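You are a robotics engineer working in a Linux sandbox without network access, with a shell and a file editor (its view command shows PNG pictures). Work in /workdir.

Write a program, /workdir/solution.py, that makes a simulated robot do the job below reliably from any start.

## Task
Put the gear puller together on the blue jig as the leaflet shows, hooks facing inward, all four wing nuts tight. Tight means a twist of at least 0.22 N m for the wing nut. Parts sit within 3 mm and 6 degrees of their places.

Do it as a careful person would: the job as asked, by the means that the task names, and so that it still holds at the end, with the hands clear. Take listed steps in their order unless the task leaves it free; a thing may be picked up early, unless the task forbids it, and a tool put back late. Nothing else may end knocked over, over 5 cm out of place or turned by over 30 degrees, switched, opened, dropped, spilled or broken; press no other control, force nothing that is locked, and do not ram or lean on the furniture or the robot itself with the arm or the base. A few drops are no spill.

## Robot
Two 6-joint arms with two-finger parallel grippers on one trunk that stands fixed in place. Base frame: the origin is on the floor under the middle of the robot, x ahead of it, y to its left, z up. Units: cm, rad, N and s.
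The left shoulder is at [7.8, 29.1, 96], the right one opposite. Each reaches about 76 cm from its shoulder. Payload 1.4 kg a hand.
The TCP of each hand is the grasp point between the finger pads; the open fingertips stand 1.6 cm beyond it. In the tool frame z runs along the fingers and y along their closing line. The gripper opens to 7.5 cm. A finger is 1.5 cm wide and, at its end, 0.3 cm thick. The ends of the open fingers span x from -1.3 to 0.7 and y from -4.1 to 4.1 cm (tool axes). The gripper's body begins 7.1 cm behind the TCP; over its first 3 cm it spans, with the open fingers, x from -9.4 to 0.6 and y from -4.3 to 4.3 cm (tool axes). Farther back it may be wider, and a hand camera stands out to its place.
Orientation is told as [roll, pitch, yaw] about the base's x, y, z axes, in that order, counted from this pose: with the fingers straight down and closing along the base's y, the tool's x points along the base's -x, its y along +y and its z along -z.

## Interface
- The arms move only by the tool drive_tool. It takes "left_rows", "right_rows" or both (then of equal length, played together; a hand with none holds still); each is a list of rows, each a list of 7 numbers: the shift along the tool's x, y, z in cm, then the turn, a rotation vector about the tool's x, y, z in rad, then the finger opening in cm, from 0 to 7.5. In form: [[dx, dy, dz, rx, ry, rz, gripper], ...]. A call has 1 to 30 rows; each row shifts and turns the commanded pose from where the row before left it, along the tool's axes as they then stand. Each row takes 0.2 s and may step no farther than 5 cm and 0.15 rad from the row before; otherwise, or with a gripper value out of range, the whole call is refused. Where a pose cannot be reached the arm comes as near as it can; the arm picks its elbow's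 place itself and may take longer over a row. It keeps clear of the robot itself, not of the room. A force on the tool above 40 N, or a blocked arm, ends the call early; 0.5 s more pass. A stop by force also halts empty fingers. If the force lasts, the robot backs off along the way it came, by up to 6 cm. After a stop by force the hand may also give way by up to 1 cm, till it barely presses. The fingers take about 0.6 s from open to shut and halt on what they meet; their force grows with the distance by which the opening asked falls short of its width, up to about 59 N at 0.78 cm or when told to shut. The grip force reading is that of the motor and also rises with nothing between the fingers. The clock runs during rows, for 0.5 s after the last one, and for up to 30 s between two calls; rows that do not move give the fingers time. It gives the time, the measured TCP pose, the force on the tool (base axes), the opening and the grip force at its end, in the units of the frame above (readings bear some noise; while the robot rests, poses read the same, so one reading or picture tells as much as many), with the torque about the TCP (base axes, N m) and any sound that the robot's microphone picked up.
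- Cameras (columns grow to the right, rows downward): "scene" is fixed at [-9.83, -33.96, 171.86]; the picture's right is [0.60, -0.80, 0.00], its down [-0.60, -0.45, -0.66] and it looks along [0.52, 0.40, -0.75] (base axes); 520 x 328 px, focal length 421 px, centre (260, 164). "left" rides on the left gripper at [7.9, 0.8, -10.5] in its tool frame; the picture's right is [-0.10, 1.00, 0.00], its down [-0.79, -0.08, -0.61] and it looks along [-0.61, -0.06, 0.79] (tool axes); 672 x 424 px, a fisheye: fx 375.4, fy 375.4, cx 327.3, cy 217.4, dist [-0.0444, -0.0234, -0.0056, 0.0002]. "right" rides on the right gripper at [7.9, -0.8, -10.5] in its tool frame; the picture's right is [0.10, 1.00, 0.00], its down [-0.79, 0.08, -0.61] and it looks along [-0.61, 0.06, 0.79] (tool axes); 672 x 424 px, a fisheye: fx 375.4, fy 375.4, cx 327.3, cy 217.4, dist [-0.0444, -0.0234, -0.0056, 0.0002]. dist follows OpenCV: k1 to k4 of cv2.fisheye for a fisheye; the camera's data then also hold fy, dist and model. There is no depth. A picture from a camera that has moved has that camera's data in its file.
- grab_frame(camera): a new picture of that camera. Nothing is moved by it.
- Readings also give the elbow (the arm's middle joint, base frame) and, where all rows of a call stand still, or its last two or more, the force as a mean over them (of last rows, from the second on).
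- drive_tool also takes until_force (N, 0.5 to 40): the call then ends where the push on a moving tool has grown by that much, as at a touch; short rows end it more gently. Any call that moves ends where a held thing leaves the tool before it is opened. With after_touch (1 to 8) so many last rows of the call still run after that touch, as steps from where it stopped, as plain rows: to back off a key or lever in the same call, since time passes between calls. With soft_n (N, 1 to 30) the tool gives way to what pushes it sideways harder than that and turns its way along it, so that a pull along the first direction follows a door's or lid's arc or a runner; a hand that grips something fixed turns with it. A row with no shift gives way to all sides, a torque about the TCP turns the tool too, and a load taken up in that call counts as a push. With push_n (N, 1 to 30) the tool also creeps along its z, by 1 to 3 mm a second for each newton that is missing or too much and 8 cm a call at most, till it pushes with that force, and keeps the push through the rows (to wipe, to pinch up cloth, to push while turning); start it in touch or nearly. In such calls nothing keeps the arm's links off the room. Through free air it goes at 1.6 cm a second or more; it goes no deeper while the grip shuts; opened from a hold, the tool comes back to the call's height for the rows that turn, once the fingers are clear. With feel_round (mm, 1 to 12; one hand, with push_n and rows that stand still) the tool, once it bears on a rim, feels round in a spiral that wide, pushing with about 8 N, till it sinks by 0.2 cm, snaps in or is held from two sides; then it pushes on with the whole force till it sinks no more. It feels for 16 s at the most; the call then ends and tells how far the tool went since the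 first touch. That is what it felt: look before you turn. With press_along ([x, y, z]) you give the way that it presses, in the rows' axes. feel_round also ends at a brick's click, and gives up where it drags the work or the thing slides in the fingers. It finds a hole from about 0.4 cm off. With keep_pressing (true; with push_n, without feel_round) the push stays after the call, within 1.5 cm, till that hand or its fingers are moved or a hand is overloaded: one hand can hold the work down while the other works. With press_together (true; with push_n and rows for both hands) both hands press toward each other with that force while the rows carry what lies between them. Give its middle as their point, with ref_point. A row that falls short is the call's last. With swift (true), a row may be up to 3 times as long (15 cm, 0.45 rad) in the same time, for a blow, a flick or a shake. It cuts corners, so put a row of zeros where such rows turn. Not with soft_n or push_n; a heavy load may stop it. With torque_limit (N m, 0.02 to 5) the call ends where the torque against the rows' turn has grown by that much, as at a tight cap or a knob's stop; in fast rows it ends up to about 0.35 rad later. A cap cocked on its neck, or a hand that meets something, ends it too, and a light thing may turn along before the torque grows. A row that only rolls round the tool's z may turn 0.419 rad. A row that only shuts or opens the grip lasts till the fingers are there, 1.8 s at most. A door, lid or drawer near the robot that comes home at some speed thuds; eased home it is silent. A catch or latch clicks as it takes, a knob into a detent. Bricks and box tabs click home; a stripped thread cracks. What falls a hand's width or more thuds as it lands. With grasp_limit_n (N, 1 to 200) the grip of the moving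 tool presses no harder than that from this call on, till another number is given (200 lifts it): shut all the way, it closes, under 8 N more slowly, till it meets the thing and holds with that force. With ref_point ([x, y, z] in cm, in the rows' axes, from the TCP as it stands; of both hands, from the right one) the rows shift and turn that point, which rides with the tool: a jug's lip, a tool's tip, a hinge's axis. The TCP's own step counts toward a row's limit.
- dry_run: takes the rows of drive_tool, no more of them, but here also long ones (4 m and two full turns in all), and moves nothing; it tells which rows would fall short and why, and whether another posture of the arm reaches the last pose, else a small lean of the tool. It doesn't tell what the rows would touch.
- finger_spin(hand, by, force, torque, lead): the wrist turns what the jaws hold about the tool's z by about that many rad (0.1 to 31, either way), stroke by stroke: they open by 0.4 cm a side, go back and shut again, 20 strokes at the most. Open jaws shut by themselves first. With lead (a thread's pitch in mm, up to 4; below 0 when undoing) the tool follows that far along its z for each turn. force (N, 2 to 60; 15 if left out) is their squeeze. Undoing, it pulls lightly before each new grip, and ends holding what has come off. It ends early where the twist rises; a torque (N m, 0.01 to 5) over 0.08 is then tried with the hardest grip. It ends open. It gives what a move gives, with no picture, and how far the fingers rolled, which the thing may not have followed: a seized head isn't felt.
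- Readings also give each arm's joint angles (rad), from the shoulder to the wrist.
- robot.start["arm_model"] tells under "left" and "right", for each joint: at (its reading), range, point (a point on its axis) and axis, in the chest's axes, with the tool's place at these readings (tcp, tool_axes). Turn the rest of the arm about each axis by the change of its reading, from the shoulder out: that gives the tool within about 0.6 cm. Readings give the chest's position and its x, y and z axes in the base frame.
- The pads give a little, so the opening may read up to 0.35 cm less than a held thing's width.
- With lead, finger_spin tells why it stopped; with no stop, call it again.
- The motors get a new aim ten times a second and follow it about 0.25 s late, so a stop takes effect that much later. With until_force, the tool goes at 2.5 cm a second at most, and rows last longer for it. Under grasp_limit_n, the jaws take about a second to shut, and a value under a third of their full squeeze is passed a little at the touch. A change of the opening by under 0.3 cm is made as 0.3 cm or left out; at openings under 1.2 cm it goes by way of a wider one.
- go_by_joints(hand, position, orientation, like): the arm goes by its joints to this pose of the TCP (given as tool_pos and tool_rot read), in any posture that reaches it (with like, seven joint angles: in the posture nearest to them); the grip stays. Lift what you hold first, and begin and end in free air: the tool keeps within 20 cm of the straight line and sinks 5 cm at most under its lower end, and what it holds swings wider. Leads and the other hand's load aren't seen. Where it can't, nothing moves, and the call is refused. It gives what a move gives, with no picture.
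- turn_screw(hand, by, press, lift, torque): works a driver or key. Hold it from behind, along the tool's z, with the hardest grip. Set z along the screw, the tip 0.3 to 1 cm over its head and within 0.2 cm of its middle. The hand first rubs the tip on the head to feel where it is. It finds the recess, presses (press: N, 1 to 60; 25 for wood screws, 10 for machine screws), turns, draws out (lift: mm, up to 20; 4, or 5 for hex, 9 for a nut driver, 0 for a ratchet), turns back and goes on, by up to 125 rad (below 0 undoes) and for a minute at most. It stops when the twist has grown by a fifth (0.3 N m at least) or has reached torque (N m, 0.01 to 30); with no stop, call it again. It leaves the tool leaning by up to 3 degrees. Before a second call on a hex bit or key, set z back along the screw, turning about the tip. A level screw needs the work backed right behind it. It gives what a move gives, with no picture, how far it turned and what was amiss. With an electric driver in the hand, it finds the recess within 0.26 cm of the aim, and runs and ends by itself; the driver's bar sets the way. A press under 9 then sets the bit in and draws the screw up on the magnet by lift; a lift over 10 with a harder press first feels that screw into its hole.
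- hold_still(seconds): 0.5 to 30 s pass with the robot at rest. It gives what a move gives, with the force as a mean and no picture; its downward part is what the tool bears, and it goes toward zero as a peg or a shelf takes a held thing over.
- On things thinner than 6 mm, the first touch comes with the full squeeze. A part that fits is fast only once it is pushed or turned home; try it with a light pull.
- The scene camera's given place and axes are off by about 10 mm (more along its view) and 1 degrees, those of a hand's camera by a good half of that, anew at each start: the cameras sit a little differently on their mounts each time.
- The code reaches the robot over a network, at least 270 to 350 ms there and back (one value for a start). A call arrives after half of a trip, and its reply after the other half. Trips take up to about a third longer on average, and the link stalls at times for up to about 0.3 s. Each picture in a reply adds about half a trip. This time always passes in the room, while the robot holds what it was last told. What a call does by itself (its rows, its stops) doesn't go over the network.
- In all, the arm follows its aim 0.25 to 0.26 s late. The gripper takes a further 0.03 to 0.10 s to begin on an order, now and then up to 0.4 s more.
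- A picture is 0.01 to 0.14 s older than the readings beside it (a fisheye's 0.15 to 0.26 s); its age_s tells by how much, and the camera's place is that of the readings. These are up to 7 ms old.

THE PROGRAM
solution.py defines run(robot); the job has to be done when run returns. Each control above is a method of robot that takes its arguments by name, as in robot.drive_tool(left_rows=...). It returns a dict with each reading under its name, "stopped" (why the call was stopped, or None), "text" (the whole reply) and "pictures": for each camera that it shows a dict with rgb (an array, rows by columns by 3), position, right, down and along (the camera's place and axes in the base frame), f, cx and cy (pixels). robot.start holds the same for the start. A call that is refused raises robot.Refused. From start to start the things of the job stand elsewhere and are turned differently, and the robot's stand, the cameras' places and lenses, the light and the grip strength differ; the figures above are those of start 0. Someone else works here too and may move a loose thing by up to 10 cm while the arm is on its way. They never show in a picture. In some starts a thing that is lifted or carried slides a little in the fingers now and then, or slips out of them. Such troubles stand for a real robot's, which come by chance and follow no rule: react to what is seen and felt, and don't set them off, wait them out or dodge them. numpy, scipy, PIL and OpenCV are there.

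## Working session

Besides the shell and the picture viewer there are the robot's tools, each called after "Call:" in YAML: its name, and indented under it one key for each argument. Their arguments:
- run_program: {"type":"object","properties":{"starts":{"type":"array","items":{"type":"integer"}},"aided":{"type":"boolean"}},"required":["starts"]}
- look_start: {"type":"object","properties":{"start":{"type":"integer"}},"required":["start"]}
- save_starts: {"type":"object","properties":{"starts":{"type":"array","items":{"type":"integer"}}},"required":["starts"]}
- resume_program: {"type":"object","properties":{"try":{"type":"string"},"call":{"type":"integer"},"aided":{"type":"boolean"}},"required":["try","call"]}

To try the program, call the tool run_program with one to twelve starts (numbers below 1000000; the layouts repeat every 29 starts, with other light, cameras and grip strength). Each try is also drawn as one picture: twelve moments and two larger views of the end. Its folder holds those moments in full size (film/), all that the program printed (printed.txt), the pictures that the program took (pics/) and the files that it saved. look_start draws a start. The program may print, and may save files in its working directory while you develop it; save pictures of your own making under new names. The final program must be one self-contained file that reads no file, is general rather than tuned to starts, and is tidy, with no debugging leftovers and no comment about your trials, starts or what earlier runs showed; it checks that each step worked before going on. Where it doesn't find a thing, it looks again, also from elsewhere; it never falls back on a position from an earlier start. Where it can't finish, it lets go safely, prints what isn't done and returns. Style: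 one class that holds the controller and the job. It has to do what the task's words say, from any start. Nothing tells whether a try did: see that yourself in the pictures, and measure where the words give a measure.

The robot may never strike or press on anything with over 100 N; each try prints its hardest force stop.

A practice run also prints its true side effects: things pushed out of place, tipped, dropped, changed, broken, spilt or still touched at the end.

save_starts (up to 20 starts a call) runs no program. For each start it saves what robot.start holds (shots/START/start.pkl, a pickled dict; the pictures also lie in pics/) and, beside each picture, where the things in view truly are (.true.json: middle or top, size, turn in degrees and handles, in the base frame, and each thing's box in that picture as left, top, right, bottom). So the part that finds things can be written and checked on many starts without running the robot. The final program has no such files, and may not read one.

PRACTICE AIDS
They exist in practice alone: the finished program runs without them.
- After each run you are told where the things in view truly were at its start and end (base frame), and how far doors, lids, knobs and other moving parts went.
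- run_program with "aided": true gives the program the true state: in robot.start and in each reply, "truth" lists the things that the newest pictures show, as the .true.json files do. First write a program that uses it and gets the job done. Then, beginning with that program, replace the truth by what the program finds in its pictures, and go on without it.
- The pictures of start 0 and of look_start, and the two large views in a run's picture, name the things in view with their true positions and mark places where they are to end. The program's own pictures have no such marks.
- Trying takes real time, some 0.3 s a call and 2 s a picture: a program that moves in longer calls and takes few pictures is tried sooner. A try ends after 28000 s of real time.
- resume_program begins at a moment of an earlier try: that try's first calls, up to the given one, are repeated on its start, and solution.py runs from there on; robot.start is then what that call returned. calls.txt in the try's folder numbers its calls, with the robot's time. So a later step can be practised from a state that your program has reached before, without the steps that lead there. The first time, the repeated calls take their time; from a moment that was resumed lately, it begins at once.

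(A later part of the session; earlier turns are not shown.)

```bash
cd /workdir; cat src/c_arm.py; cat src/d_ctl.py
```

```text
# ---------------------------------------------------------------- the arms

JOINTS = [0, 1, 3, 4, 5, 6]
HOME = np.array([0, 0, 1, 1, 1, 0]) * np.pi / 2
PARKED = np.array([-0.8, 0.0, 1.7, 1.25, 1.57, 0])
STRAIGHT = 0.24                                         # the elbow's reading with the arm stretched
FRICTION = np.array([8, 30, 20, 21, 22, 17]) * 1e-3     # by how much a link trails its aim
PLAY = np.array([2.7, 1.6, 0.6, 1.4, 2.7, 1.2]) * 1e-3  # by how much a link trails its motor
SCATTER = np.array([2.5, 5, 7, 4, 3.5, 3]) * 1e-3       # how uncertain a joint's small step is
PLINTH = np.array([(0, 0, 82.9), (17.4, 44, 3.6)])      # the middle and the half sizes of the room kept round the robot's plate
HULL = np.vstack([finger_corners(4, 1).reshape(-1, 3), finger_corners(4, -1).reshape(-1, 3),
                  list(product((0, -4.4, -8.6), (-5.6, 5.6), (-4.8, -8))), list(product((7.6, 9), (-1.2, 1.2), (-11.2, -12.6)))])
STIFFNESS = np.array([80, 80, 80, 10, 10, 10.0])        # N m per rad
DOUBT = np.r_[[0.04] * 6, [0.5] * 3, [0.01] * 3, [0.2] * 3, [0.01] * 3]   # joint zeros, camera mount, arm's foot


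def picture_pose(picture):
    u, _, v = np.linalg.svd(np.array([picture['right'], picture['down'], picture['along']]).T)
    return frame(picture['position'], u @ v)


def tool_frame(place, angles):
    return frame(place, Rotation.from_euler('xyz', angles).as_matrix() @ DOWN)


def adjoint(pose):
    """Carries a small shift and turn from a frame's own axes into those that it is given in."""
    axes = pose[:3, :3]
    return np.block([[axes, np.cross(pose[:3, 3], axes.T).T], [np.zeros((3, 3)), axes]])


def make_arm(name, start):
    """An arm's links as they stand with the upper arm up and the fingers down."""
    model = start['arm_model'][name]
    chest = np.round(start['chest position'], 1)
    pose, points, axes = np.eye(4), [], []
    for joint, home in zip(JOINTS, HOME):
        point, axis = np.array(model['point'][joint]) + chest, unit(np.array(model['axis'][joint]))
        points.append(carry(pose, point))
        axes.append(pose[:3, :3] @ axis)
        pose = pose @ frame(point) @ frame(axes=turn(axis * (home - model['at'][joint]))) @ frame(-point)
    points, tcp = np.array(points), carry(pose, np.array(model['tcp']) + chest)
    wrist = np.array([points[3, 0], points[0, 1], points[4, 2]])
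    steps = np.diff([points[0], points[1], points[2], points[3], wrist, tcp], axis=0) * (1, 0, 1)
    tool = tool_frame(start[name + '_tool_pos'], start[name + '_tool_rot'])
    return Item(name=name, foot=points[0], steps=steps, signs=np.round(np.sum(axes * np.array([Z, Y, Y, Y, X, Z]), 1)),
                limits=np.array(model['range'])[JOINTS], mount=inverse(tool) @ picture_pose(start['pictures'][name]),
                error=np.zeros(18), aim=None, grip=7.5, sag=np.array([0, -4, -5, 0, 0, 0]) * 1e-3, friction=FRICTION.copy(), held=None,
                white=None)


def forward(arm, joints, true=True):
    """The tool's pose at joint readings, truly or as the robot reckons it; with the joints' places and axes."""
    pose = frame(arm.foot) @ nudge(arm.error[12:] * true)
    angles = (joints + arm.error[:6] * true - HOME) * arm.signs
    points, axes = [], []
    for axis, angle, sign, step in zip((Z, Y, Y, Y, X, Z), angles, arm.signs, [*arm.steps[:4], np.zeros(3), arm.steps[4]]):
        points.append(pose[:3, 3])
        axes.append(pose[:3, :3] @ axis * sign)
        spin = turn(axis * angle)
        pose = pose @ frame(spin @ step, spin)
    return pose @ frame(axes=DOWN), np.array(points), np.array(axes)


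def tool_at(arm, joints):
    return forward(arm, joints)[0]


def jacobian(arm, joints, point=None):
    """How a point on the tool moves and the tool turns with each joint, in the base's axes."""
    pose, points, axes = forward(arm, joints)
    return np.vstack([np.cross(axes, (pose[:3, 3] if point is None else point) - points).T, axes.T])


def reckoned(arm, joints):
    """The tool's poses, as the robot reckons them, at many joint readings."""
    angles = (joints - HOME) * arm.signs
    pitches = np.cumsum(angles[:, :4] * (0, 1, 1, 1), 1)
    reach = np.exp(1j * pitches) @ (arm.steps[:4, 2] + 1j * arm.steps[:4, 0])
    axes = (Rotation.from_euler('ZYX', np.c_[angles[:, 0], pitches[:, 3], angles[:, 4]]) * Rotation.from_rotvec(angles[:, 5:] * Z)).as_matrix()
    poses = np.tile(np.eye(4), (len(joints), 1, 1))
    poses[:, :3, :3] = axes @ DOWN
    poses[:, :3, 3] = arm.foot + np.c_[reach.imag * np.cos(angles[:, 0]), reach.imag * np.sin(angles[:, 0]), reach.real] + axes @ arm.steps[4]
    return poses


def body_gap(arm, joints):
    """How far the hand stays outside the room that the robot keeps round its own plate and the arm's foot."""
    points = carry(reckoned(arm, joints), HULL)
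    plate = np.max(np.abs(points - PLINTH[0]) - PLINTH[1], -1)
    foot = np.maximum(np.linalg.norm((points - arm.foot)[..., :2], axis=-1) - 7, points[..., 2] - 101)
    return np.minimum(plate, foot).min(-1)


def postures(arm, poses, margin):
    """The joint readings that put the tool truly at each of many poses; not a number where one is out of reach."""
    local = inverse(frame(arm.foot) @ nudge(arm.error[12:])) @ poses
    axes = local[..., :3, :3] * np.diag(DOWN)
    wrist = local[..., :3, 3] - axes @ arm.steps[4]
    yaw = np.arctan2(wrist[..., 1], wrist[..., 0])
    flat = (axes[..., 0, :] + 1j * axes[..., 1, :]) * np.exp(-1j * yaw)[..., None]
    pitch = np.arctan2(flat[..., 2].real, axes[..., 2, 2])
    lean, roll = -np.arcsin(np.clip(flat[..., 2].imag, -1, 1)), np.arctan2(flat[..., 0].imag, flat[..., 1].imag)
    base, upper, lower, hand = arm.steps[:4, 2] + 1j * arm.steps[:4, 0]
    reach = wrist[..., 2] + 1j * np.hypot(wrist[..., 0], wrist[..., 1]) - hand * np.exp(1j * pitch) - base
    bend = np.arccos(np.clip((abs(reach) ** 2 - abs(upper) ** 2 - abs(lower) ** 2) / (2 * abs(upper * lower)), -1, 1))
    shoulder = np.angle(reach) - np.angle(abs(upper) + abs(lower) * np.exp(1j * bend)) - np.angle(upper)
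    elbow = bend - np.angle(lower) + np.angle(upper)
    joints = np.stack([yaw, shoulder, elbow, pitch - shoulder - elbow, lean, roll], -1) * arm.signs + HOME - arm.error[:6]
    within = np.all((joints > arm.limits[:, 0] + margin) & (joints < arm.limits[:, 1] - margin), -1) & (bend > 0.14 + margin)
    return np.where(within[..., None], joints, np.nan)


def solve(arm, pose, margin=0.07):
    joints = postures(arm, pose, margin)
    return None if np.isnan(joints[0]) or pose[0, 3] < 38 and body_gap(arm, joints[None])[0] < 12 * margin - 0.7 else joints


def hand_pose(place, yaw, tilt=0.0, lean=0.0):
    """A tool pose: tilt swings the fingers forward about their closing line, lean swings them to the left."""
    return frame(place, turn(Z * yaw) @ turn(X * lean) @ turn(-Y * tilt) @ DOWN)


class Failed(Exception):
    """A step of the job can't be done."""


class Assembler:
    """The controller and the job."""

    def __init__(self, robot):
        self.robot, self.now = robot, robot.start
        self.arms = [make_arm(name, robot.start) for name in ('left', 'right')]
        self.jig = Item(kind='jig', shape=jig_shape(), pose=None)
        self.seats = seats()
        self.fixtures, self.parts, self.sightings, self.active = [self.jig], [], [], None
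        self.stand = [(level(0, 0, TABLE - 10), np.array([200, 200, 10])), (level(0, 0, 81.5), np.array([15.5, 42.5, 1.7]))]
        self.stand += [(level(*arm.foot[:2], 90), np.array([4.5, 4.5, 8])) for arm in self.arms]
        self.boxes, self.leaflet, self.top, self.heights = self.stand, None, None, None
        self.landmark, self.setbacks, self.chance = self.jig.shape, [], np.random.default_rng(0)

    # ------------------------------------------------------------ moving

    def joints(self, arm):
        """The joint readings, made finer with the reading of the tool's place."""
        coarse = np.array(self.now[arm.name + '_joint angles'])[JOINTS]
        slope = jacobian(arm, coarse)[:3]
        off = self.now[arm.name + '_tool_pos'] - forward(arm, coarse, False)[0][:3, 3]
        return coarse + slope.T @ np.linalg.solve(slope @ slope.T + 1200 * np.eye(3), off)

    def stance(self, arm):
        """The joint readings less the play in the gears."""
        joints = self.joints(arm)
        return joints - PLAY * np.clip((arm.aim - joints) / (0.8 * FRICTION - 1.6 * PLAY), -1, 1)

    def tool(self, arm):
        return tool_at(arm, self.stance(arm))

    def opening(self, arm):
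        return self.now[arm.name + '_opening']

    def anchor(self, arm, aim=None):
        """Makes the commanded pose known, by commanding an aim or else the present joints outright."""
        arm.aim = self.joints(arm) if aim is None else aim
        pose = forward(arm, arm.aim, False)[0]
        angles = Rotation.from_matrix(pose[:3, :3] @ DOWN).as_euler('xyz')
        with suppress(self.robot.Refused):
            self.now = self.robot.go_by_joints(hand=arm.name, position=pose[:3, 3].tolist(), orientation=angles.tolist(),
                                               like=np.insert(arm.aim, 2, 0).tolist())

    def rows(self, arm, aims, grips, pace):
        """Rows that lead through joint aims, split where a step is too long, and the aim after each."""
        rows, passed = [], []
        aim, pose = arm.aim, forward(arm, arm.aim, False)[0]
        for goal, grip in zip(aims, grips):
            count = 1
            while True:
                stops = [aim + (goal - aim) * k / count for k in range(1, count + 1)]
                poses = [pose] + [forward(arm, stop, False)[0] for stop in stops]
                steps = np.array([gap(a, b) for a, b in zip(poses, poses[1:])])
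                size = max(np.linalg.norm(steps[:, :3], axis=1).max() / pace, np.linalg.norm(steps[:, 3:], axis=1).max() / 0.147)
                if size <= 1:
                    break
                count = max(count + 1, int(count * size))
            rows += [[*step.tolist(), float(grip)] for step in steps]
            passed += stops
            aim, pose = goal, poses[-1]
        return rows, passed

    def drive(self, arm, aims, grips=None, pace=4.9, **options):
        """Plays joint aims, a row or more for each.  Returns False where a limit on the torque ended it."""
        aims = np.clip(aims, arm.limits[:, 0] + 0.01, arm.limits[:, 1] - 0.01)
        rows, passed = self.rows(arm, aims, np.broadcast_to(arm.grip if grips is None else grips, len(aims)), pace)
        for first in range(0, len(rows), 30):
            self.now = self.robot.drive_tool(**{arm.name + '_rows': rows[first:first + 30]}, **options)
            arm.aim, arm.grip = passed[first:first + 30][-1], rows[first:first + 30][-1][6]
            stopped = self.now['stopped'] or any('out of reach' in key for key in self.now)
            if stopped:
                self.anchor(arm)
            if arm.held is not None and abs(self.opening(arm) - arm.held.width) > 0.35:
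                raise Failed(f'a {arm.held.kind} slipped')
            if stopped and 'torque_limit' in options:
                return False
            if stopped:
                raise Failed('the arm was stopped')
        return True

    def slack(self, arm, joints):
        """The aim that leaves the joints where they are, in the middle of their friction."""
        if arm.held is None:
            return joints + arm.sag
        middle = carry(tool_at(arm, joints) @ arm.held.grip, KINDS[arm.held.kind].middle)
        return joints + arm.sag + jacobian(arm, joints, middle)[2] * 0.0981 * KINDS[arm.held.kind].mass / STIFFNESS

    def friction(self, arm, joints):
        """By how much each joint trails its aim: the shoulder the more, the farther the arm reaches."""
        tool, points, _ = forward(arm, joints)
        return arm.friction + np.eye(6)[1] * 5e-4 * (np.hypot(*((points[3] + tool[:3, 3]) / 2 - points[1])[:2]) - 40)

    def go(self, arm, stops, learn=True, **options):
        """Pulls the joints through stances against their friction, and learns how far they trail."""
        stops, start = np.array(stops), self.stance(arm)
        ways = np.clip(np.diff(stops, axis=0, prepend=[start]) / 0.0015, -1, 1)
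        aims = [self.slack(arm, stop) + self.friction(arm, stop) * way for stop, way in zip(stops, ways)]
        self.drive(arm, aims + aims[-1:], **options)
        stance = self.stance(arm)
        if learn and np.abs(stops[-1] - stance).max() < 0.025:
            moved = (np.abs(ways[-1]) > 0.99) & ((stance - start) * ways[-1] > 0.004)
            miss = np.clip(stops[-1] - stance, -0.012, 0.012) * moved
            arm.sag = np.clip(arm.sag + (0, 0.2, 0.2, 0.15, 0.1, 0.05) * miss, -0.016, 0.012)
            arm.friction = np.clip(arm.friction + 0.08 * miss * ways[-1], 0.6 * FRICTION, 1.5 * FRICTION)

    def line(self, arm, *goals, pace=1.5, **options):
        """Moves the tool straight from pose to pose."""
        stops = []
        for start, goal in zip([self.tool(arm), *goals], goals):
            way = gap(start, goal)
            count = int(max(np.linalg.norm(way[:3]) / pace, np.linalg.norm(way[3:]) / 0.14)) + 1
            stops += [solve(arm, start @ nudge(way * (k + 1) / count), 0.02) for k in range(count)]
        if stops[-1] is None:
            raise Failed('a pose is out of reach')
        self.go(arm, [stop for stop in stops if stop is not None], **options)

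    def lift(self, arm, height, **options):
        """Raises the tool straight up, as far as the arm can."""
        tool = self.tool(arm)
        goals = (frame(Z * rise) @ tool for rise in np.linspace(0, height, int(height / 1.4) + 2)[1:])
        if goals := list(takewhile(lambda goal: solve(arm, goal, 0.02) is not None, goals)):
            self.line(arm, *goals, **options)

    def reach(self, arm, goal, sideways, upward, turned=0.03, tries=3, point=Z):
        """Closes in on a tool pose with the fewest, finest joints.  Gives the miss of a point on the tool, in tolerances."""
        within = np.array([sideways, sideways, upward, turned, turned, turned])
        for attempt in range(tries + 1):
            stance = self.stance(arm)
            tool = tool_at(arm, stance)
            miss = np.r_[carry(goal, point) - carry(tool, point), rotvec(goal[:3, :3] @ tool[:3, :3].T)] / within
            if np.abs(miss).max() < 1 or attempt == tries:
                return np.abs(miss).max()
            slope = jacobian(arm, stance, carry(tool, point)) / within[:, None]
            noise = np.sum((slope * SCATTER) ** 2, 0)
            options = []
            for used in np.array(list(product((0, 1), repeat=6)))[1:]:
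                step = np.linalg.solve((slope * used).T @ (slope * used) + 30 * np.eye(6), (slope * used).T @ miss)
                options.append((np.sum((slope @ step - miss) ** 2) + noise @ used, step))
            self.go(arm, [stance + min(options, key=lambda option: option[0])[1]])

    def set_grip(self, arm, opening, force=200):
        self.drive(arm, [self.slack(arm, self.stance(arm))] * 3, [arm.grip, opening, opening], grasp_limit_n=force)

    # ------------------------------------------------------------ keeping clear

    def surroundings(self, without=()):
        """The points of all things that stand about."""
        held = [arm.held for arm in self.arms]
        return np.vstack([np.zeros(3)] + [carry(thing.pose, thing.shape.cloud) for thing in self.fixtures + self.parts
                                          if thing.pose is not None and thing not in without and thing not in held])

    def box_gap(self, points, radii=0):
        """How far sets of points are from the big surfaces."""
        gaps = []
        for pose, half in self.boxes:
            over = np.abs(carry(inverse(pose), points)) - half
            gaps.append((np.linalg.norm(np.maximum(over, 0), axis=-1) + np.minimum(over.max(-1), 0) - radii).min(-1))
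        return np.min(gaps, 0)

    def clearance(self, tool, cloud, width, opening):
        """How far the hand is from everything else."""
        points = hand_points(tool, opening)
        near = cloud[(cloud[:, 2] > np.min(points[:, 2] - HAND[:, 3]) - 3) & (np.abs(cloud[:, :2] - tool[:2, 3]).max(1) < 17)]
        return hand_gap(carry(inverse(tool), near), width, opening).min(initial=min(self.box_gap(points, HAND[:, 3]), 3))

    def headroom(self, arm, joints, cloud, tree, opening):
        """How far the hand and its load are from everything else."""
        tool = tool_at(arm, joints)
        room = min(self.clearance(tool, cloud, min(opening, arm.grip), max(opening, self.opening(arm))), body_gap(arm, joints[None])[0])
        if arm.held is not None:
            load = carry(tool @ arm.held.grip, thin(arm.held.shape.cloud, 1.0))
            room = min(room, tree.query(load, distance_upper_bound=3)[0].min(), self.box_gap(load))
        return room

    def travel(self, arm, goal, opening=None):
        """Goes to joints by the simplest way that keeps clear of everything."""
        if goal is None:
            raise Failed('a pose is out of reach')
        if self.active is not arm:
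            self.park(self.active)
            self.anchor(arm)
            self.active = arm
        opening = arm.grip if opening is None else opening
        start, cloud = self.stance(arm), self.surroundings()
        tree, up = cKDTree(cloud), np.array([0, -0.12, 0, 0, 0, 0])
        ends = [min(self.headroom(arm, joints, cloud, tree, opening) - 0.1, 2.5) for joints in (start, goal)]
        tucked = [np.array([joints[0], 0.25, 1.6, 1.15, 1.57, joints[5]]) for joints in (start, goal)]
        best = None
        for via in ([], [start + up], [goal + up], [start + up, goal + up], [start + up, tucked[0], goal + up],
                    [start + up, tucked[1], goal + up], [start + up, *tucked, goal + up], [*tucked]):
            stops, path = [start, *via, goal], []
            for a, b in zip(stops, stops[1:]):
                count = int(np.abs(b - a) @ (50, 50, 30, 20, 20, 12) / 3) + 1
                path += [a + (b - a) * (k + 1) / count for k in range(count)]
            run = np.cumsum(np.linalg.norm(np.diff([tool_at(arm, q)[:3, 3] for q in [start, *path]], axis=0), axis=1))
            wanted = np.minimum(np.minimum(ends[0] + 0.25 * run, ends[1] + 0.25 * (run[-1] - run)), 2.5)
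            lack = max(need - self.headroom(arm, q, cloud, tree, opening) for q, need in zip(path, wanted))
            if best is None or lack < best[0] - 0.2:
                best = lack, stops[1:]
            if lack <= 0:
                break
        stops = []
        for before, stop in zip([start, *best[1]], best[1]):
            stops += [before + (stop - before) * 0.03, stop - (stop - before) * 0.08, stop]
        self.go(arm, stops, grips=opening)

    def hover(self, arm, poses, opening=None):
        """Goes to the first of some tool poses that is in reach, ready for fine work."""
        self.travel(arm, next((joints for pose in poses if (joints := solve(arm, pose, 0.02)) is not None), None), opening)
        self.anchor(arm, arm.aim)

    def park(self, arm):
        if arm is not None:
            self.travel(arm, PARKED)

    # ------------------------------------------------------------ seeing

    def camera(self, arm, joints):
        return tool_at(arm, joints) @ arm.mount @ nudge(arm.error[6:12])

    def look(self, arm):
        picture = self.robot.grab_frame(camera=arm.name)['pictures'][arm.name]
        return self.view_of(arm, picture, self.stance(arm), self.opening(arm))

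    def view_of(self, arm, picture, joints, opening):
        """A hand camera's picture, with the hand and its load masked out."""
        view = make_view(picture, self.camera(arm, joints))
        view.arm, view.joints, view.opening, view.tool = arm, joints, opening, tool_at(arm, joints)
        view.whole = view.usable.copy()
        blocks = [np.array(list(product((0.6, -4), (-5.6, 5.6), (-6.5, -9))))]
        for side in (1, -1):
            corners = finger_corners(opening, side)
            blocks += [corners[k:k + 2].reshape(-1, 3) for k in range(len(corners) - 1)]
        for block in blocks:
            paint(view.usable, view, carry(view.tool, block), 0, 3)
        if arm.white is None:
            black = np.median(colours(view)[cv2.erode(view.whole - view.usable, disc(14)) > 0], axis=0) + 2
            arm.white = black.mean() / black
        view.white = arm.white
        return view
```

```bash
cd /workdir; cat src/f_plan.py src/g_job.py
```

```text
    # ------------------------------------------------------------ planning

    def strain(self, arm, tools):
        """What it costs an arm to stand with its tool at poses; infinite where it can't."""
        joints = postures(arm, tools, 0.1)
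        tilt = np.arcsin(np.clip(-tools[..., 2, 0], -1, 1))
        cost = (4 * (tilt - 0.1) ** 2 + 0.1 * joints[..., 5] ** 2 + 5 * np.maximum(joints[..., 0] - 1, 0)
                + np.interp(joints[..., 2] - STRAIGHT, (0.2, 0.45, 0.7, 1.9, 2.4), (9, 1, 0, 0, 5)))
        if np.any(close := np.isfinite(cost) & (tools[..., 0, 3] < 38)):
            cost[close] += np.interp(body_gap(arm, joints[close]), (0.1, 1.5), (5, 0), left=np.nan)
        for tool in (tool for other, tool in self.setbacks if other is arm):
            near = np.linalg.norm(tools[..., :3, 3] - tool[:3, 3], axis=-1) < 4
            cost += 1.5 * (near & (np.sum(tools[..., :3, :3] * tool[:3, :3], (-1, -2)) > 2.9))
        return np.where(np.isnan(cost) | (tools[..., 2, 2] > -0.55), np.inf, cost)

    def crowding(self, tools, widths, openings, cloud):
        """What the want of room costs the hand at poses, while its fingers move between widths and openings."""
        _, first, back = np.unique(np.c_[tools.reshape(-1, 16), widths].round(3) + 0, axis=0, return_index=True, return_inverse=True)
        tools, widths, openings = tools[first], widths[first], openings[first]
        points = hand_points(tools, openings)
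        surfaces = self.box_gap(points, HAND[:, 3]) + 0.03
        cost = np.where(surfaces < 0, np.inf, 2 * np.maximum(1.2 - self.box_gap(points[:, HAND[:, 3] > 0], HAND[HAND[:, 3] > 0, 3]), 0))
        cloud = cloud[cloud[:, 2] > points[surfaces >= 0, :, 2].min(initial=100) - 0.5]
        apart = cKDTree(thin(tools[:, :3, 3], 1.5)).query(cloud)[0]
        cloud = np.vstack([np.zeros(3), cloud[apart < 4.5], thin(cloud[(apart >= 4.5) & (apart < 17)], 0.6)])
        for k in np.array_split(np.flatnonzero(surfaces >= 0), len(tools) // 50 + 1):
            room = hand_gap((cloud - tools[k, None, :3, 3]) @ tools[k, :3, :3], widths[k, None], openings[k, None]).min(1, initial=1)
            cost[k] += np.where(room < 0.02, np.inf, 6 * np.maximum(0.45 - room, 0))
        return cost[back.ravel()]

    def hold_costs(self, part, poses, lift, spare):
        """For each pose of a part, each arm and each grip: what it costs to hold it there and straight above, and to open by spare."""
        grips = grips_of(part.kind)
        tools = np.array(poses)[:, None] @ grips.tools
        costs = np.stack([np.maximum(self.strain(arm, tools), self.strain(arm, frame(Z * lift) @ tools)) for arm in self.arms], 1)
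        which, k = np.nonzero(np.isfinite(costs).any(1))
        if len(k):
            costs[which, :, k] += self.crowding(tools[which, k], grips.widths[k], (grips.widths + spare)[k], self.surroundings([part]))[:, None]
        return costs

    def turning(self, nut, seat, rise):
        """A nut's poses on its bolt, clockwise in steps; for each, each arm and each grip, the cost and how many steps are free."""
        poses = [self.jig.pose @ seat.pose @ level(0, 0, rise, -NOTCH * k) for k in range(round(2 * np.pi / NOTCH))]
        costs = self.hold_costs(nut, poses, OVER_WINGS, 1.3) + np.where(grips_of('nut').widths < 1, np.inf, 0)
        ahead = np.array([np.roll(costs, -k, 0) for k in range(13)])
        free = np.cumprod(np.isfinite(ahead), 0)
        return poses, np.where(free[0], np.where(free, ahead, 0).sum(0) / np.maximum(free.sum(0), 1), np.inf), free.sum(0) - 1

    def seat_goals(self, part, seat):
        """The poses in which a part may be let go on its seat, and their costs for each arm and grip."""
        if part.kind == 'nut':
            poses, costs, free = self.turning(part, seat, seat.drop)
            goals = [Item(pose=frame(-Z * seat.drop) @ pose, seat=seat, short=seat.drop) for pose in poses]
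            return goals, np.where(free < 3, np.inf, costs + 0.6 * np.maximum(10 - free, 0))
        shorts = (0.3, 0.5, 0.7) if part.kind == 'washer' else (0, 0.25)
        goals = [Item(pose=self.jig.pose @ seat.pose @ alike, seat=seat, short=short) for short in shorts for alike in KINDS[part.kind].alike]
        costs = self.hold_costs(part, [frame(Z * goal.short) @ goal.pose for goal in goals], seat.drop + 0.6, 0.7)
        return goals, costs + np.array([2 * (goal.short - shorts[0]) for goal in goals])[:, None, None]

    def rests(self, part, axes):
        """Free, level places on the table and boards for a part turned so, and what their tightness costs."""
        free = self.top & (ndimage.maximum_filter(self.heights, 3) == ndimage.minimum_filter(self.heights, 3))
        free &= ~inside(self.jig.pose, np.add(JIG_SIZE, 1))
        free[cell_of(self.surroundings([part] + self.fixtures))] = False
        room = ndimage.distance_transform_edt(free) * CELL
        points = (thin(part.shape.cloud, 0.7) - KINDS[part.kind].middle) @ axes.T
        places = CELLS[::6, ::6][room[::6, ::6] > 1.5]
        room = room[cell_of(places[:, None] + points[:, :2])].min(1)
        places, room = places[room > 1.1], room[room > 1.1]
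        poses = np.tile(frame(axes=axes) @ frame(np.negative(KINDS[part.kind].middle)), (len(places), 1, 1))
        poses[:, :2, 3] += places
        poses[:, 2, 3] = self.heights[cell_of(places)] - (part.shape.cloud @ axes[2]).min()
        return poses, 0.6 * np.maximum(4 - room, 0)

    def rest_goals(self, part, leans, before, after=None):
        """The best free places for a part, given the costs of each arm and grip on the way there and on from there."""
        grips, ranked = grips_of(part.kind), []
        period = 2 * np.pi / max(len([alike for alike in KINDS[part.kind].alike if alike[2, 2] > 0]), 1)
        for lean, price in leans:
            k = np.flatnonzero(over_ground(part.kind, lean) & np.isfinite(before if after is None else np.minimum(before, after)).any(0))
            for yaw in np.arange(0, period if abs(lean[2, 2]) > 0.999 else 2 * np.pi, np.pi / 6) if len(k) else ():
                poses, tight = self.rests(part, turn(Z * yaw) @ lean)
                for pose, cost in zip(poses, tight + price):
                    ranked.append((cost, pose, k))
        ranked = [ranked[k] for k in self.chance.permutation(len(ranked))[:700]]
        for number, (cost, pose, k) in enumerate(ranked):
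            strain = np.array([self.strain(arm, pose @ grips.tools[k]) for arm in self.arms])
            onward = 0 if after is None else min((0.5 * strain + after[:, k]).min(), 40)
            ranked[number] = (cost + (before[:, k] + 0.5 * strain).min() + onward, cost, pose)
        ranked = sorted((entry for entry in ranked if np.isfinite(entry[0])), key=lambda entry: entry[0])[:6]
        goals = [Item(pose=pose, seat=None) for _, _, pose in ranked]
        if not goals:
            return [], np.full((0, *before.shape), np.inf)
        costs = 0.5 * self.hold_costs(part, [goal.pose for goal in goals], 2, 1.0)
        onward = 0 if after is None else np.minimum((costs + after).min((1, 2)), 40)
        return goals, costs + (onward + np.array([cost for _, cost, _ in ranked]))[:, None, None]

    def best_move(self, part, before, goals, costs):
        total, grips = before + costs, grips_of(part.kind)
        if not np.isfinite(total).any():
            return Item(cost=np.inf)
        goal, arm, k = np.unravel_index(total.argmin(), total.shape)
        return Item(part=part, arm=self.arms[arm], tool=grips.tools[k], width=grips.widths[k], cost=total.min(), arrived=False, **vars(goals[goal]))

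    def plan(self, part, goals, costs, direct=True):
        """The next move of a part on its way to one of the goals: there, or to a place where it is gripped anew."""
        kind, grips = KINDS[part.kind], grips_of(part.kind)
        before = grips.costs + 0.5 * self.hold_costs(part, [part.pose], 2, 1.2)[0]
        moves = [self.best_move(part, before, goals, costs) if direct else Item(cost=np.inf)]
        if moves[0].cost > DETOUR + 3 and np.isfinite(before).any():
            rest = max(kind.rests, key=lambda rest: rest[2] @ part.pose[2, :3])
            after = grips.costs + costs.min(0)
            if kind.topple and rest is not STANDING:
                leans = [(turn(unit(rotvec(rest)) * kind.topple * share), 4 * share) for share in (0.3, 0.65, 1)]
                moves.append(self.best_move(part, before, *self.rest_goals(part, leans, before)))
                lying = np.where(over_ground(part.kind, rest), grips.costs, np.full((2, 1), np.inf))
                after = lying + self.rest_goals(part, leans, lying)[1].min(0, initial=np.inf)
            if len(moves) < 2 or np.isinf(moves[1].cost):
                moves.append(self.best_move(part, before, *self.rest_goals(part, [(rest, 0)], before, after)))
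            moves[-1].cost += DETOUR
        return min(moves, key=lambda move: move.cost)

    def in_the_way(self, seats, margin):
        """The loose parts that lie over or near seats."""
        tree = cKDTree(np.vstack([carry(self.jig.pose @ seat.pose, KINDS[seat.kind].shape.cloud)[:, :2] for seat in seats]))
        return [part for part in self.parts if part.seat is None and tree.query(carry(part.pose, part.shape.cloud)[:, :2])[0].min() < margin]

    def suits(self, part, seat):
        """Whether a part is free to go on a seat: a jaw has to lie on the right side for it."""
        return part.seat is None and part.kind == seat.kind and (part.kind != 'jaw' or part.pose[2, 2] * seat.pose[2, 2] > 0)

    def aside(self, part):
        seat = next(seat for seat in self.seats + [None] if seat is None or seat.part is None and self.suits(part, seat))
        if seat is None:
            raise Failed('a jaw lies on its wrong side')
        return self.plan(part, *self.seat_goals(part, seat), direct=False)

    def next_move(self, seat):
        """The next move toward filling a seat: what lies in the way is cleared first."""
        for part in self.parts:
            if part.seat is None:
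                self.lay(part)
        blocking = self.in_the_way([seat], 1.0)
        for part in sorted(self.in_the_way([other for other in self.seats if other.part is None], 1.6), key=lambda part: -KINDS[part.kind].mass):
            if (part.kind != seat.kind or part in blocking[1:]) and np.isfinite((move := self.aside(part)).cost):
                return move
        parts = [part for part in blocking if self.suits(part, seat)] or [part for part in self.parts if self.suits(part, seat)]
        if not parts:
            raise Failed(f'no {seat.kind} is at hand')
        goals, costs = self.seat_goals(parts[0], seat)
        moves = []
        for part in sorted(parts, key=lambda part: np.linalg.norm(part.pose[:3, 3] - goals[0].pose[:3, 3]) + 30 * (part.pose[2, 2] < 0.5)):
            if not moves or min(move.cost for move in moves) > 3:
                moves.append(self.plan(part, goals, costs))
        best = min(moves, key=lambda move: move.cost)
        if np.isfinite(best.cost) and np.isfinite(costs).any():
            return best
        places = np.array([part.pose[:3, 3] for part in parts] + [goals[0].pose[:3, 3]])
        for other in self.parts:
            if other.seat is None and other not in parts and cKDTree(places).query(carry(other.pose, other.shape.cloud))[0].min() < 6:
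                if np.isfinite((move := self.aside(other)).cost):
                    return move
        raise Failed(f'no way was found to bring a {seat.kind} to its place')

    # ------------------------------------------------------------ taking

    def relocate(self, view, part):
        """Fits a lying part to a close view, starting from where it is thought to be."""
        lean = 0.01 + 0.2 * part.sway
        turns = {'washer': (0,), 'bolt': (0, -0.35, 0.35)}.get(part.kind, np.arange(-1, 2) * 0.5 / part.shape.radius)
        fit = refit([view], part.shape, part.pose, middle_of(part), np.array([0.3, 0.3, 0.04 + 0.03 * part.shape.radius, lean, lean, 0.15]),
                    self.others(view, part), 36, turns)
        self.note('refit', part.kind, fit.match, gap(part.pose, fit.pose))
        if fit.match < 0.45:
            raise Failed(f'a {part.kind} is not where it was')
        part.pose = fit.pose

    def held_fit(self, view, part):
        """Finds how a part sits in the fingers."""
        whole, pads = Item(**{**vars(view), 'usable': view.whole}), view.tool @ frame(Z)
        fingers = fingers_in(view)
        spread, swing = np.array([0.15, 0.05, 0.15, 0.03, 0.08, 0.06]), 0.5 / part.shape.radius
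        fit = settle([whole], part.shape, view.tool @ part.grip, pads, spread, fingers)
        if fit.match < 0.6 or part.kind == 'bolt':
            droop = unit(pads[:3, :3].T @ np.cross(Z, carry(view.tool @ part.grip, KINDS[part.kind].middle) - pads[:3, 3]))
            turns = [Y * 0, Y * swing, -Y * swing] + [droop * angle for angle in (0.07, 0.13, 0.19) if part.shape.radius > 5]
            for way, spin in product(turns, (0, -0.35, 0.35) if part.kind == 'bolt' else (0,)):
                start = pads @ frame(axes=turn(way)) @ frame(-Z) @ part.grip @ level(0, 0, 0, spin)
                for shift in slide(whole, part.shape, start, 24, fingers):
                    shift = frame(shift[:3, 3] - view.tool[:3, 1] * (view.tool[:3, 1] @ shift[:3, 3]))
                    other = settle([whole], part.shape, shift @ start, shift @ pads, spread, fingers, (4, 3, 3, 2.5, 2.5))
                    fit = other if other.match > fit.match + 0.03 else fit
        self.note('held', part.kind, fit.match, gap(part.grip, inverse(view.tool) @ fit.pose), self.opening(view.arm))
        if fit.match < 0.4:
            raise Failed(f'a {part.kind} sits wrongly in the fingers')
        part.grip = inverse(view.tool) @ fit.pose

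    def touch_down(self, arm, pose):
        """Brings the tool just over a pose where it or its load meets the ground, and lowers it with the shoulder till it bears."""
        joints, shoulder = solve(arm, pose, 0.0), np.eye(6)[1]
        if joints is None:
            raise Failed('a pose is out of reach')
        step = shoulder * 0.35 / jacobian(arm, joints)[2, 1]
        self.line(arm, tool_at(arm, joints + step), pace=1.0, learn=False)
        self.reach(arm, tool_at(arm, joints + step), 0.12, 0.25)
        stance = self.stance(arm)
        stance = stance + step * (pose[2, 3] - 0.1 - tool_at(arm, stance)[2, 3]) / 0.35
        self.drive(arm, [self.bearing(arm, stance, pose[:3, 3], 2) + shoulder * self.friction(arm, stance)] * 2)

    def shut(self, arm, part, width, force):
        """Shuts the fingers on a part and checks its width."""
        self.set_grip(arm, 0, force)
        part.grip, part.width, arm.held = inverse(self.tool(arm)) @ part.pose, self.opening(arm), part
        self.note('shut', width, part.width, self.now[arm.name + '_finger_force'])
        if not -0.42 < part.width - width < 0.25:
            arm.held = None
            self.set_grip(arm, max(width, part.width) + 1)
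            raise Failed(f'a {part.kind} was missed')

    def take(self, move):
        """Looks at a part from close by and picks it up.  Returns False if it lies otherwise than the move was planned for."""
        part, arm = move.part, move.arm
        planned = part.pose @ move.tool
        roomy = hand_gap(carry(inverse(planned), self.surroundings([part])), move.width, move.width + 1.8).min() > 0.3
        self.hover(arm, [frame(Z * rise) @ planned @ frame(-Z * back) for rise, back in ((1, 4.5), (0, 4.5), (3, 2), (2, 0))],
                   move.width + (1.8 if roomy else 1.2))
        self.relocate(self.look(arm), part)
        pose = part.pose @ move.tool
        if np.linalg.norm((pose - planned)[:2, 3]) > 0.8 or np.abs(gap(planned, pose)[3:]).max() > 0.12:
            return False
        self.line(arm, pose @ frame(-2.5 * Z))
        self.reach(arm, pose @ frame(-2.5 * Z), 0.15, 0.4, tries=2)
        if self.box_gap(hand_points(planned, move.width + 1), HAND[:, 3]) < 0.2:
            self.touch_down(arm, pose)
        else:
            self.line(arm, pose)
            self.reach(arm, pose, 0.12, 0.12, tries=5)
        self.note('reach', gap(pose, self.tool(arm)))
        if np.abs(carry(self.tool(arm), Z) - carry(pose, Z)).max() > 0.55:
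            raise Failed(f'the fingers did not get round a {part.kind}')
        self.shut(arm, part, move.width, 200)
        part.grip = inverse(move.tool @ nudge(gap(pose, self.tool(arm)) * (1, 0, 1, 0, 1, 0)))
        self.lift(arm, 4, pace=0.8)
        self.held_fit(self.look(arm), part)
        return True
```

```bash
cd /workdir; cat src/h_place.py
```

```text
    # ------------------------------------------------------------ placing

    def miss(self, arm, goal):
        """How far the held part is from a pose: shift and turn in the base's axes."""
        pose = self.tool(arm) @ arm.held.grip
        return np.r_[pose[:3, 3] - goal[:3, 3], rotvec(pose[:3, :3] @ goal[:3, :3].T)]

    def bearing(self, arm, joints, point, push):
        """The aim at which a point on the tool bears down with a force, but for friction."""
        return self.slack(arm, joints) - jacobian(arm, joints, point)[2] * push / 100 / STIFFNESS

    def tap(self, arm, pose, push=3.0, lift=0.25):
        """Lifts the held part a little, aims it with the wrist and lowers it onto a pose with the shoulder."""
        stance, shoulder, used = self.stance(arm), np.eye(6)[1], [1, 3, 4, 5]
        slope = jacobian(arm, stance, pose[:3, 3])
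        step = np.zeros(6)
        step[used] = np.linalg.solve(slope[[0, 1, 2, 5]][:, used], -self.miss(arm, pose)[[0, 1, 2, 5]])
        friction, rest = self.friction(arm, stance), self.slack(arm, stance + step)
        pull = friction * np.clip(step / 0.002, -1, 1) * (0, 0, 0, 1, 1, 1)
        raised = rest + shoulder * (lift / slope[2, 1] - friction[1])
        down = self.bearing(arm, stance + step, pose[:3, 3], push) + shoulder * friction[1]
        self.drive(arm, [raised - step * (1 - shoulder)] * 2 + [raised + pull] * 2
                   + [(rest + shoulder * friction[1] + down + pull) / 2, down, down])

    def shake(self, arm, count, width=0.02):
        """Offsets of the aim that circle the wrist just beyond its friction, and end in the middle."""
        angles = np.arange(count) * np.pi / 3
        ways = np.c_[np.zeros((count, 3)), np.cos(angles), np.sin(angles), np.sin(0.75 * angles)]
        return np.vstack([ways * (arm.friction + width), np.zeros(6)])

    def drag(self, move, goal):
        """Sets the held bolt or washer down aslant beside its goal, drags it till its low edge catches, and levels it."""
        arm, part, rows = move.arm, move.part, 12
        bolt, cloud, forward_way = part.kind == 'bolt', self.surroundings(), unit(np.cross(self.tool(arm)[:3, 1], Z))
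        options = []
        for way in [goal[:3, :3] @ unit(np.r_[corner, 0]) for corner in hexagon(1)] if bolt else [spin[:3, :3] @ forward_way for spin in spins(4)]:
            pose = frame(goal[:3, 3] + Z * move.seat.drop + 0.22 * way, turn(np.cross(Z, way) * (-0.14 if bolt else 0.2)) @ goal[:3, :3])
            tool = pose @ inverse(part.grip)
            if self.clearance(tool, cloud, part.width, part.width) > 0.1:
                options.append((self.strain(arm, tool[None])[0] - abs(way @ forward_way) + self.chance.normal(0, 0.3), way, pose, tool))
        cost, way, pose, tool = min(options, key=lambda option: option[0], default=[np.inf] * 4)
        if cost > 7:
            return
        self.line(arm, frame(0.45 * Z) @ tool)
        self.reach(arm, frame(0.4 * Z) @ tool, 0.12, 0.2, 0.02, 2, part.grip[:3, 3])
        self.tap(arm, pose)
        self.note('aslant', self.miss(arm, goal))
        stance = self.stance(arm)
        slope = jacobian(arm, stance, pose[:3, 3])
        step = np.linalg.solve(slope, np.r_[-0.4 * way, 0, 0, 0])
        shares = np.minimum(np.arange(1, rows + 2) / (rows - 2), 1)
        self.press_through(arm, [stance + step * share for share in shares], [-2.5 * way * share - 5 * Z for share in shares], slope)
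        self.note('dragged', self.miss(arm, goal))
        here, stops = self.tool(arm) @ part.grip, []
        for k in range(1, rows + 2):
            share, spin = min(k / 6, 1), 0.1 * np.sin((k - 5) * np.pi / 3.5) * (bolt and 5 < k <= rows)
            axes = turn(Z * spin) @ turn(rotvec(goal[:3, :3] @ here[:3, :3].T) * share) @ here[:3, :3]
            stops.append(solve(arm, frame(here[:3, 3] - Z * 0.2 * share, axes) @ inverse(part.grip), 0.0))
        if all(stop is not None for stop in stops):
            self.press_through(arm, stops, [-1.5 * way * (k < 5) - 4 * Z for k in range(rows + 1)], slope)
        self.note('levelled', self.miss(arm, goal))

    def press_through(self, arm, stops, forces, slope):
        """Pulls the joints through stances, shaking gently and pressing with forces at the point whose slope is given."""
        ways = np.clip((np.array(stops) - [self.stance(arm), *stops[:-1]]) / 0.0005, -1, 1)
        ways[:, 1] = 1
        aims = [self.slack(arm, stop) + self.friction(arm, stop) * way + slope[:3].T @ force / 100 / STIFFNESS
                for stop, way, force in zip(stops, ways, forces)]
        self.drive(arm, aims + 0.7 * self.shake(arm, len(stops) - 1, 0))

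    def sink(self, arm, depth, push=4.0, width=0.015):
        """Slides the held part straight down, shaking it so that it doesn't jam."""
        tool, stance = self.tool(arm), self.stance(arm)
        count = int(np.clip(depth / 0.25, 6, 18))
        stops = [solve(arm, frame(-Z * depth * min((k + 1) / (count - 2), 1)) @ tool, 0.0) for k in range(count + 1)]
        if any(stop is None for stop in stops):
            raise Failed('a pose is out of reach')
        point = (tool @ arm.held.grip)[:3, 3]
        pull = self.friction(arm, stance) * np.sign(stops[-1] - stance) * (0, 1, 1, 0, 0, 0)
        self.drive(arm, [self.bearing(arm, stop, point, push) + pull for stop in stops] + self.shake(arm, count, width))

    def suit_grip(self, move):
        """Picks the way round and the height to let go at that suit the part as it sits in the fingers."""
        arm, part, drop, cloud = move.arm, move.part, move.seat.drop, self.surroundings()
        shorts = [drop] if part.kind == 'nut' else np.arange(move.short, min(drop - 0.3, 0.75) + 0.01, 0.1)
        for grip in sorted((part.grip @ alike for alike in KINDS[part.kind].alike), key=lambda grip: -np.trace((move.tool @ grip)[:3, :3])):
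            tool = move.pose @ inverse(grip)
            if tool[2, 2] < -0.5 and all(solve(arm, frame(Z * rise) @ tool, 0.02) is not None for rise in (shorts[0], drop + 0.8)):
                for short in shorts:
                    if self.clearance(frame(Z * short) @ tool, cloud, move.width, move.width + 0.7) > -0.1:
                        part.grip, move.short, move.tool = grip, short, inverse(grip)
                        return
        raise Failed(f'a {part.kind} sits wrongly in the fingers')

    def line_up(self, move):
        """Brings the held part just over where it first touches, going by a view of it and the jig together; gives its goal."""
        arm, part, drop = move.arm, move.part, move.seat.drop
        self.line(arm, frame(Z * (drop + 0.8)) @ move.pose @ inverse(part.grip))
        view = self.look(arm)
        self.held_fit(view, part)
        self.suit_grip(move)
        goal = self.register(view) @ move.pose
        self.reach(arm, frame(Z * (drop + 0.35)) @ goal @ inverse(part.grip), 0.15, 0.2, 0.017, 3, part.grip[:3, 3])
        self.note('aimed', self.miss(arm, goal))
        return goal

    def entered(self, move, goal):
        """Whether the held part has sunk in below where it first touches."""
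        miss = self.miss(move.arm, goal)
        return miss[2] < move.seat.drop - 0.35 and np.linalg.norm(miss[:2]) < 0.6

    def slide_home(self, move, goal):
        """Slides a part that has entered down to where it is let go; a long one may bear a little early, with one end."""
        long, left = move.seat.drop > 1.5, self.miss(move.arm, goal)[2] - move.short
        for _ in range(4):
            if left < 0.2:
                break
            self.sink(move.arm, left)
            self.note('sunk', self.miss(move.arm, goal))
            before, left = left, self.miss(move.arm, goal)[2] - move.short
            if before - left < 0.1 and left < 0.7:
                break
        return left < 0.7 if long else left < 0.35 and self.seated([self.look(move.arm)], move.part, move.seat, move.short + max(left, 0))

    def insert(self, move):
        """Finds the hole by tapping, shaking and dragging, and slides the held part home."""
        arm = move.arm
        for attempt in range(10):
            goal = self.line_up(move)
            for again in range(1 if move.part.kind in ('bolt', 'washer') else 3):
                aim = frame(np.r_[self.chance.normal(0, min(0.02 * (attempt + again), 0.1), 2), 0]) @ goal
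                self.tap(arm, frame(Z * move.seat.drop) @ aim)
                self.note('tap', self.miss(arm, goal))
                if not self.entered(move, goal):
                    self.drive(arm, arm.aim + self.shake(arm, 9))
                    self.note('shaken', self.miss(arm, goal))
                if not self.entered(move, goal) and move.part.kind in ('bolt', 'washer'):
                    self.drag(move, aim)
                if self.entered(move, goal):
                    if self.slide_home(move, goal):
                        return
                    break
            self.lift(arm, max(move.seat.drop + 0.5 - self.miss(arm, goal)[2], 0.3), pace=0.6, learn=False)
        raise Failed(f'a {move.part.kind} would not go into its place')

    def release(self, arm, opening, lift=3.0):
        part, arm.held = arm.held, None
        part.pose = self.tool(arm) @ part.grip
        self.set_grip(arm, opening)
        self.lift(arm, lift, learn=False)

    def seat_fit(self, views, part, seat, short=0.0):
        """The best fit of a part on its seat, or a little short of it, unless one where it hangs higher is clearly better."""
        home, others = self.jig.pose @ seat.pose, self.others(views[0], part)
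        start = frame(Z * short) @ home
        best = settle(views, part.shape, start, start, np.array([0.04, 0.04, 0.06 + 0.3 * short, 0.02, 0.02, 0.02]), others, (4, 3, 3, 2.5))
        starts = [frame(Z * rise) @ home for rise in np.arange(0.3, seat.drop + 0.25, 0.3)]
        if part.kind == 'washer':
            starts += [home @ frame(Z * (seat.drop - 0.2), turn((*axis, 0))) for axis in [*ring(0.45, corners=6), *ring(0.85, corners=8)]]
        fits = [settle(views, part.shape, start, start, np.array([0.1, 0.1, 0.15, 0.08, 0.08, 0.03]), others, (4, 3, 3, 2.5)) for start in starts]
        self.note('seat', part.kind, best.match, gap(home, best.pose), 'else', *[(round(fit.match, 2), gap(home, fit.pose).round(2)) for fit in [max(fits, key=lambda fit: fit.match)]])
        best = max(best, *fits, key=lambda fit: fit.match + 0.07 * (fit is best))
        if part.kind == 'washer':
            face = carry(best.pose, np.c_[ring(0.85), np.full(28, 0.22)])
            yellow = yellowness(np.vstack([sample(colours(view), pixels_of(view, face)) for view in views]))
            best.match *= np.mean(yellow > 0.2) > 0.3
        return best

    def seated(self, views, part, seat, short=0.0):
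        """Whether views show a part down on its seat, or no more than a little short of it."""
        for view in views:
            self.register(view)
        if part.kind == 'nut':
            return self.nut_fit(views, part, seat).match > 0.45
        fit, home = self.seat_fit(views, part, seat, short), self.jig.pose @ seat.pose
        rise = np.clip(fit.pose[2, 3] - home[2, 3], 0, short)
        return fit.match > 0.5 and likeness(part.kind, fit.pose, frame(Z * rise) @ home) < 0.3 + 0.01 * part.shape.radius

    def book(self, part, seat):
        """Notes that a part is on its seat.  Those that sit snugly serve from now on as landmarks."""
        part.seat, seat.part = seat, part
        if part.kind != 'nut':
            part.pose = self.jig.pose @ seat.pose
        if part.kind not in ('nut', 'jaw'):
            self.landmark = solid(*self.landmark.prisms, *[placed(piece, seat.pose) for piece in part.shape.prisms])

    def mount(self, move):
        """Puts the held part on its seat."""
        arm, part = move.arm, move.part
        self.suit_grip(move)
        self.hover(arm, [frame(Z * (move.seat.drop + rise)) @ move.pose @ inverse(part.grip) for rise in (3, 2, 1.2)])
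        move.arrived = True
        if part.kind == 'nut':
            return self.start_nut(move)
        self.insert(move)
        self.release(arm, part.width + 0.85)
        if not self.seated([self.look(arm)], part, move.seat):
            raise Failed(f'a {part.kind} is not on its seat')
        self.book(part, move.seat)

    def set_down(self, arm, pose):
        """Lays the held part down, and lets go once it bears on the ground."""
        part = arm.held
        tool = pose @ inverse(part.grip)
        tool = frame(Z * max(0.05 - self.box_gap(hand_points(tool, part.width + 1), HAND[:, 3]), 0)) @ tool
        self.hover(arm, [frame(Z * rise) @ tool for rise in (3, 1.5)])
        self.touch_down(arm, tool)
        self.release(arm, part.width + 1.2, 4)
        self.lay(part)

    def confirm(self, part):
        """Checks that a part lies as it was laid down, and else looks for it."""
        with suppress(Failed):
            if not KINDS[part.kind].topple:
                part.sway = KINDS[part.kind].sway * (part.kind == 'yoke')
                return self.relocate(self.look(self.active), part)
        self.seek(part, [middle_of(part)])

    def put_aside(self, arm):
        """Lays the held part down on the nearest free place that the arm reaches with it."""
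        part, options = arm.held, []
        here, cloud = self.tool(arm) @ part.grip, self.surroundings()
        for yaw in np.arange(-3, 4) * 0.4:
            poses, tight = self.rests(part, turn(Z * yaw) @ here[:3, :3])
            costs = tight + self.strain(arm, poses @ inverse(part.grip)) + 0.1 * np.linalg.norm(poses[:, :3, 3] - here[:3, 3], axis=1)
            options += [(cost, pose) for cost, pose in zip(costs, poses) if np.isfinite(cost)]
        for _, pose in sorted(options, key=lambda option: option[0])[:200]:
            if self.clearance(frame(0.6 * Z) @ pose @ inverse(part.grip), cloud, part.width, part.width + 1.2) > 0.25:
                return self.set_down(arm, pose)
        raise Failed('no free place was found')
```

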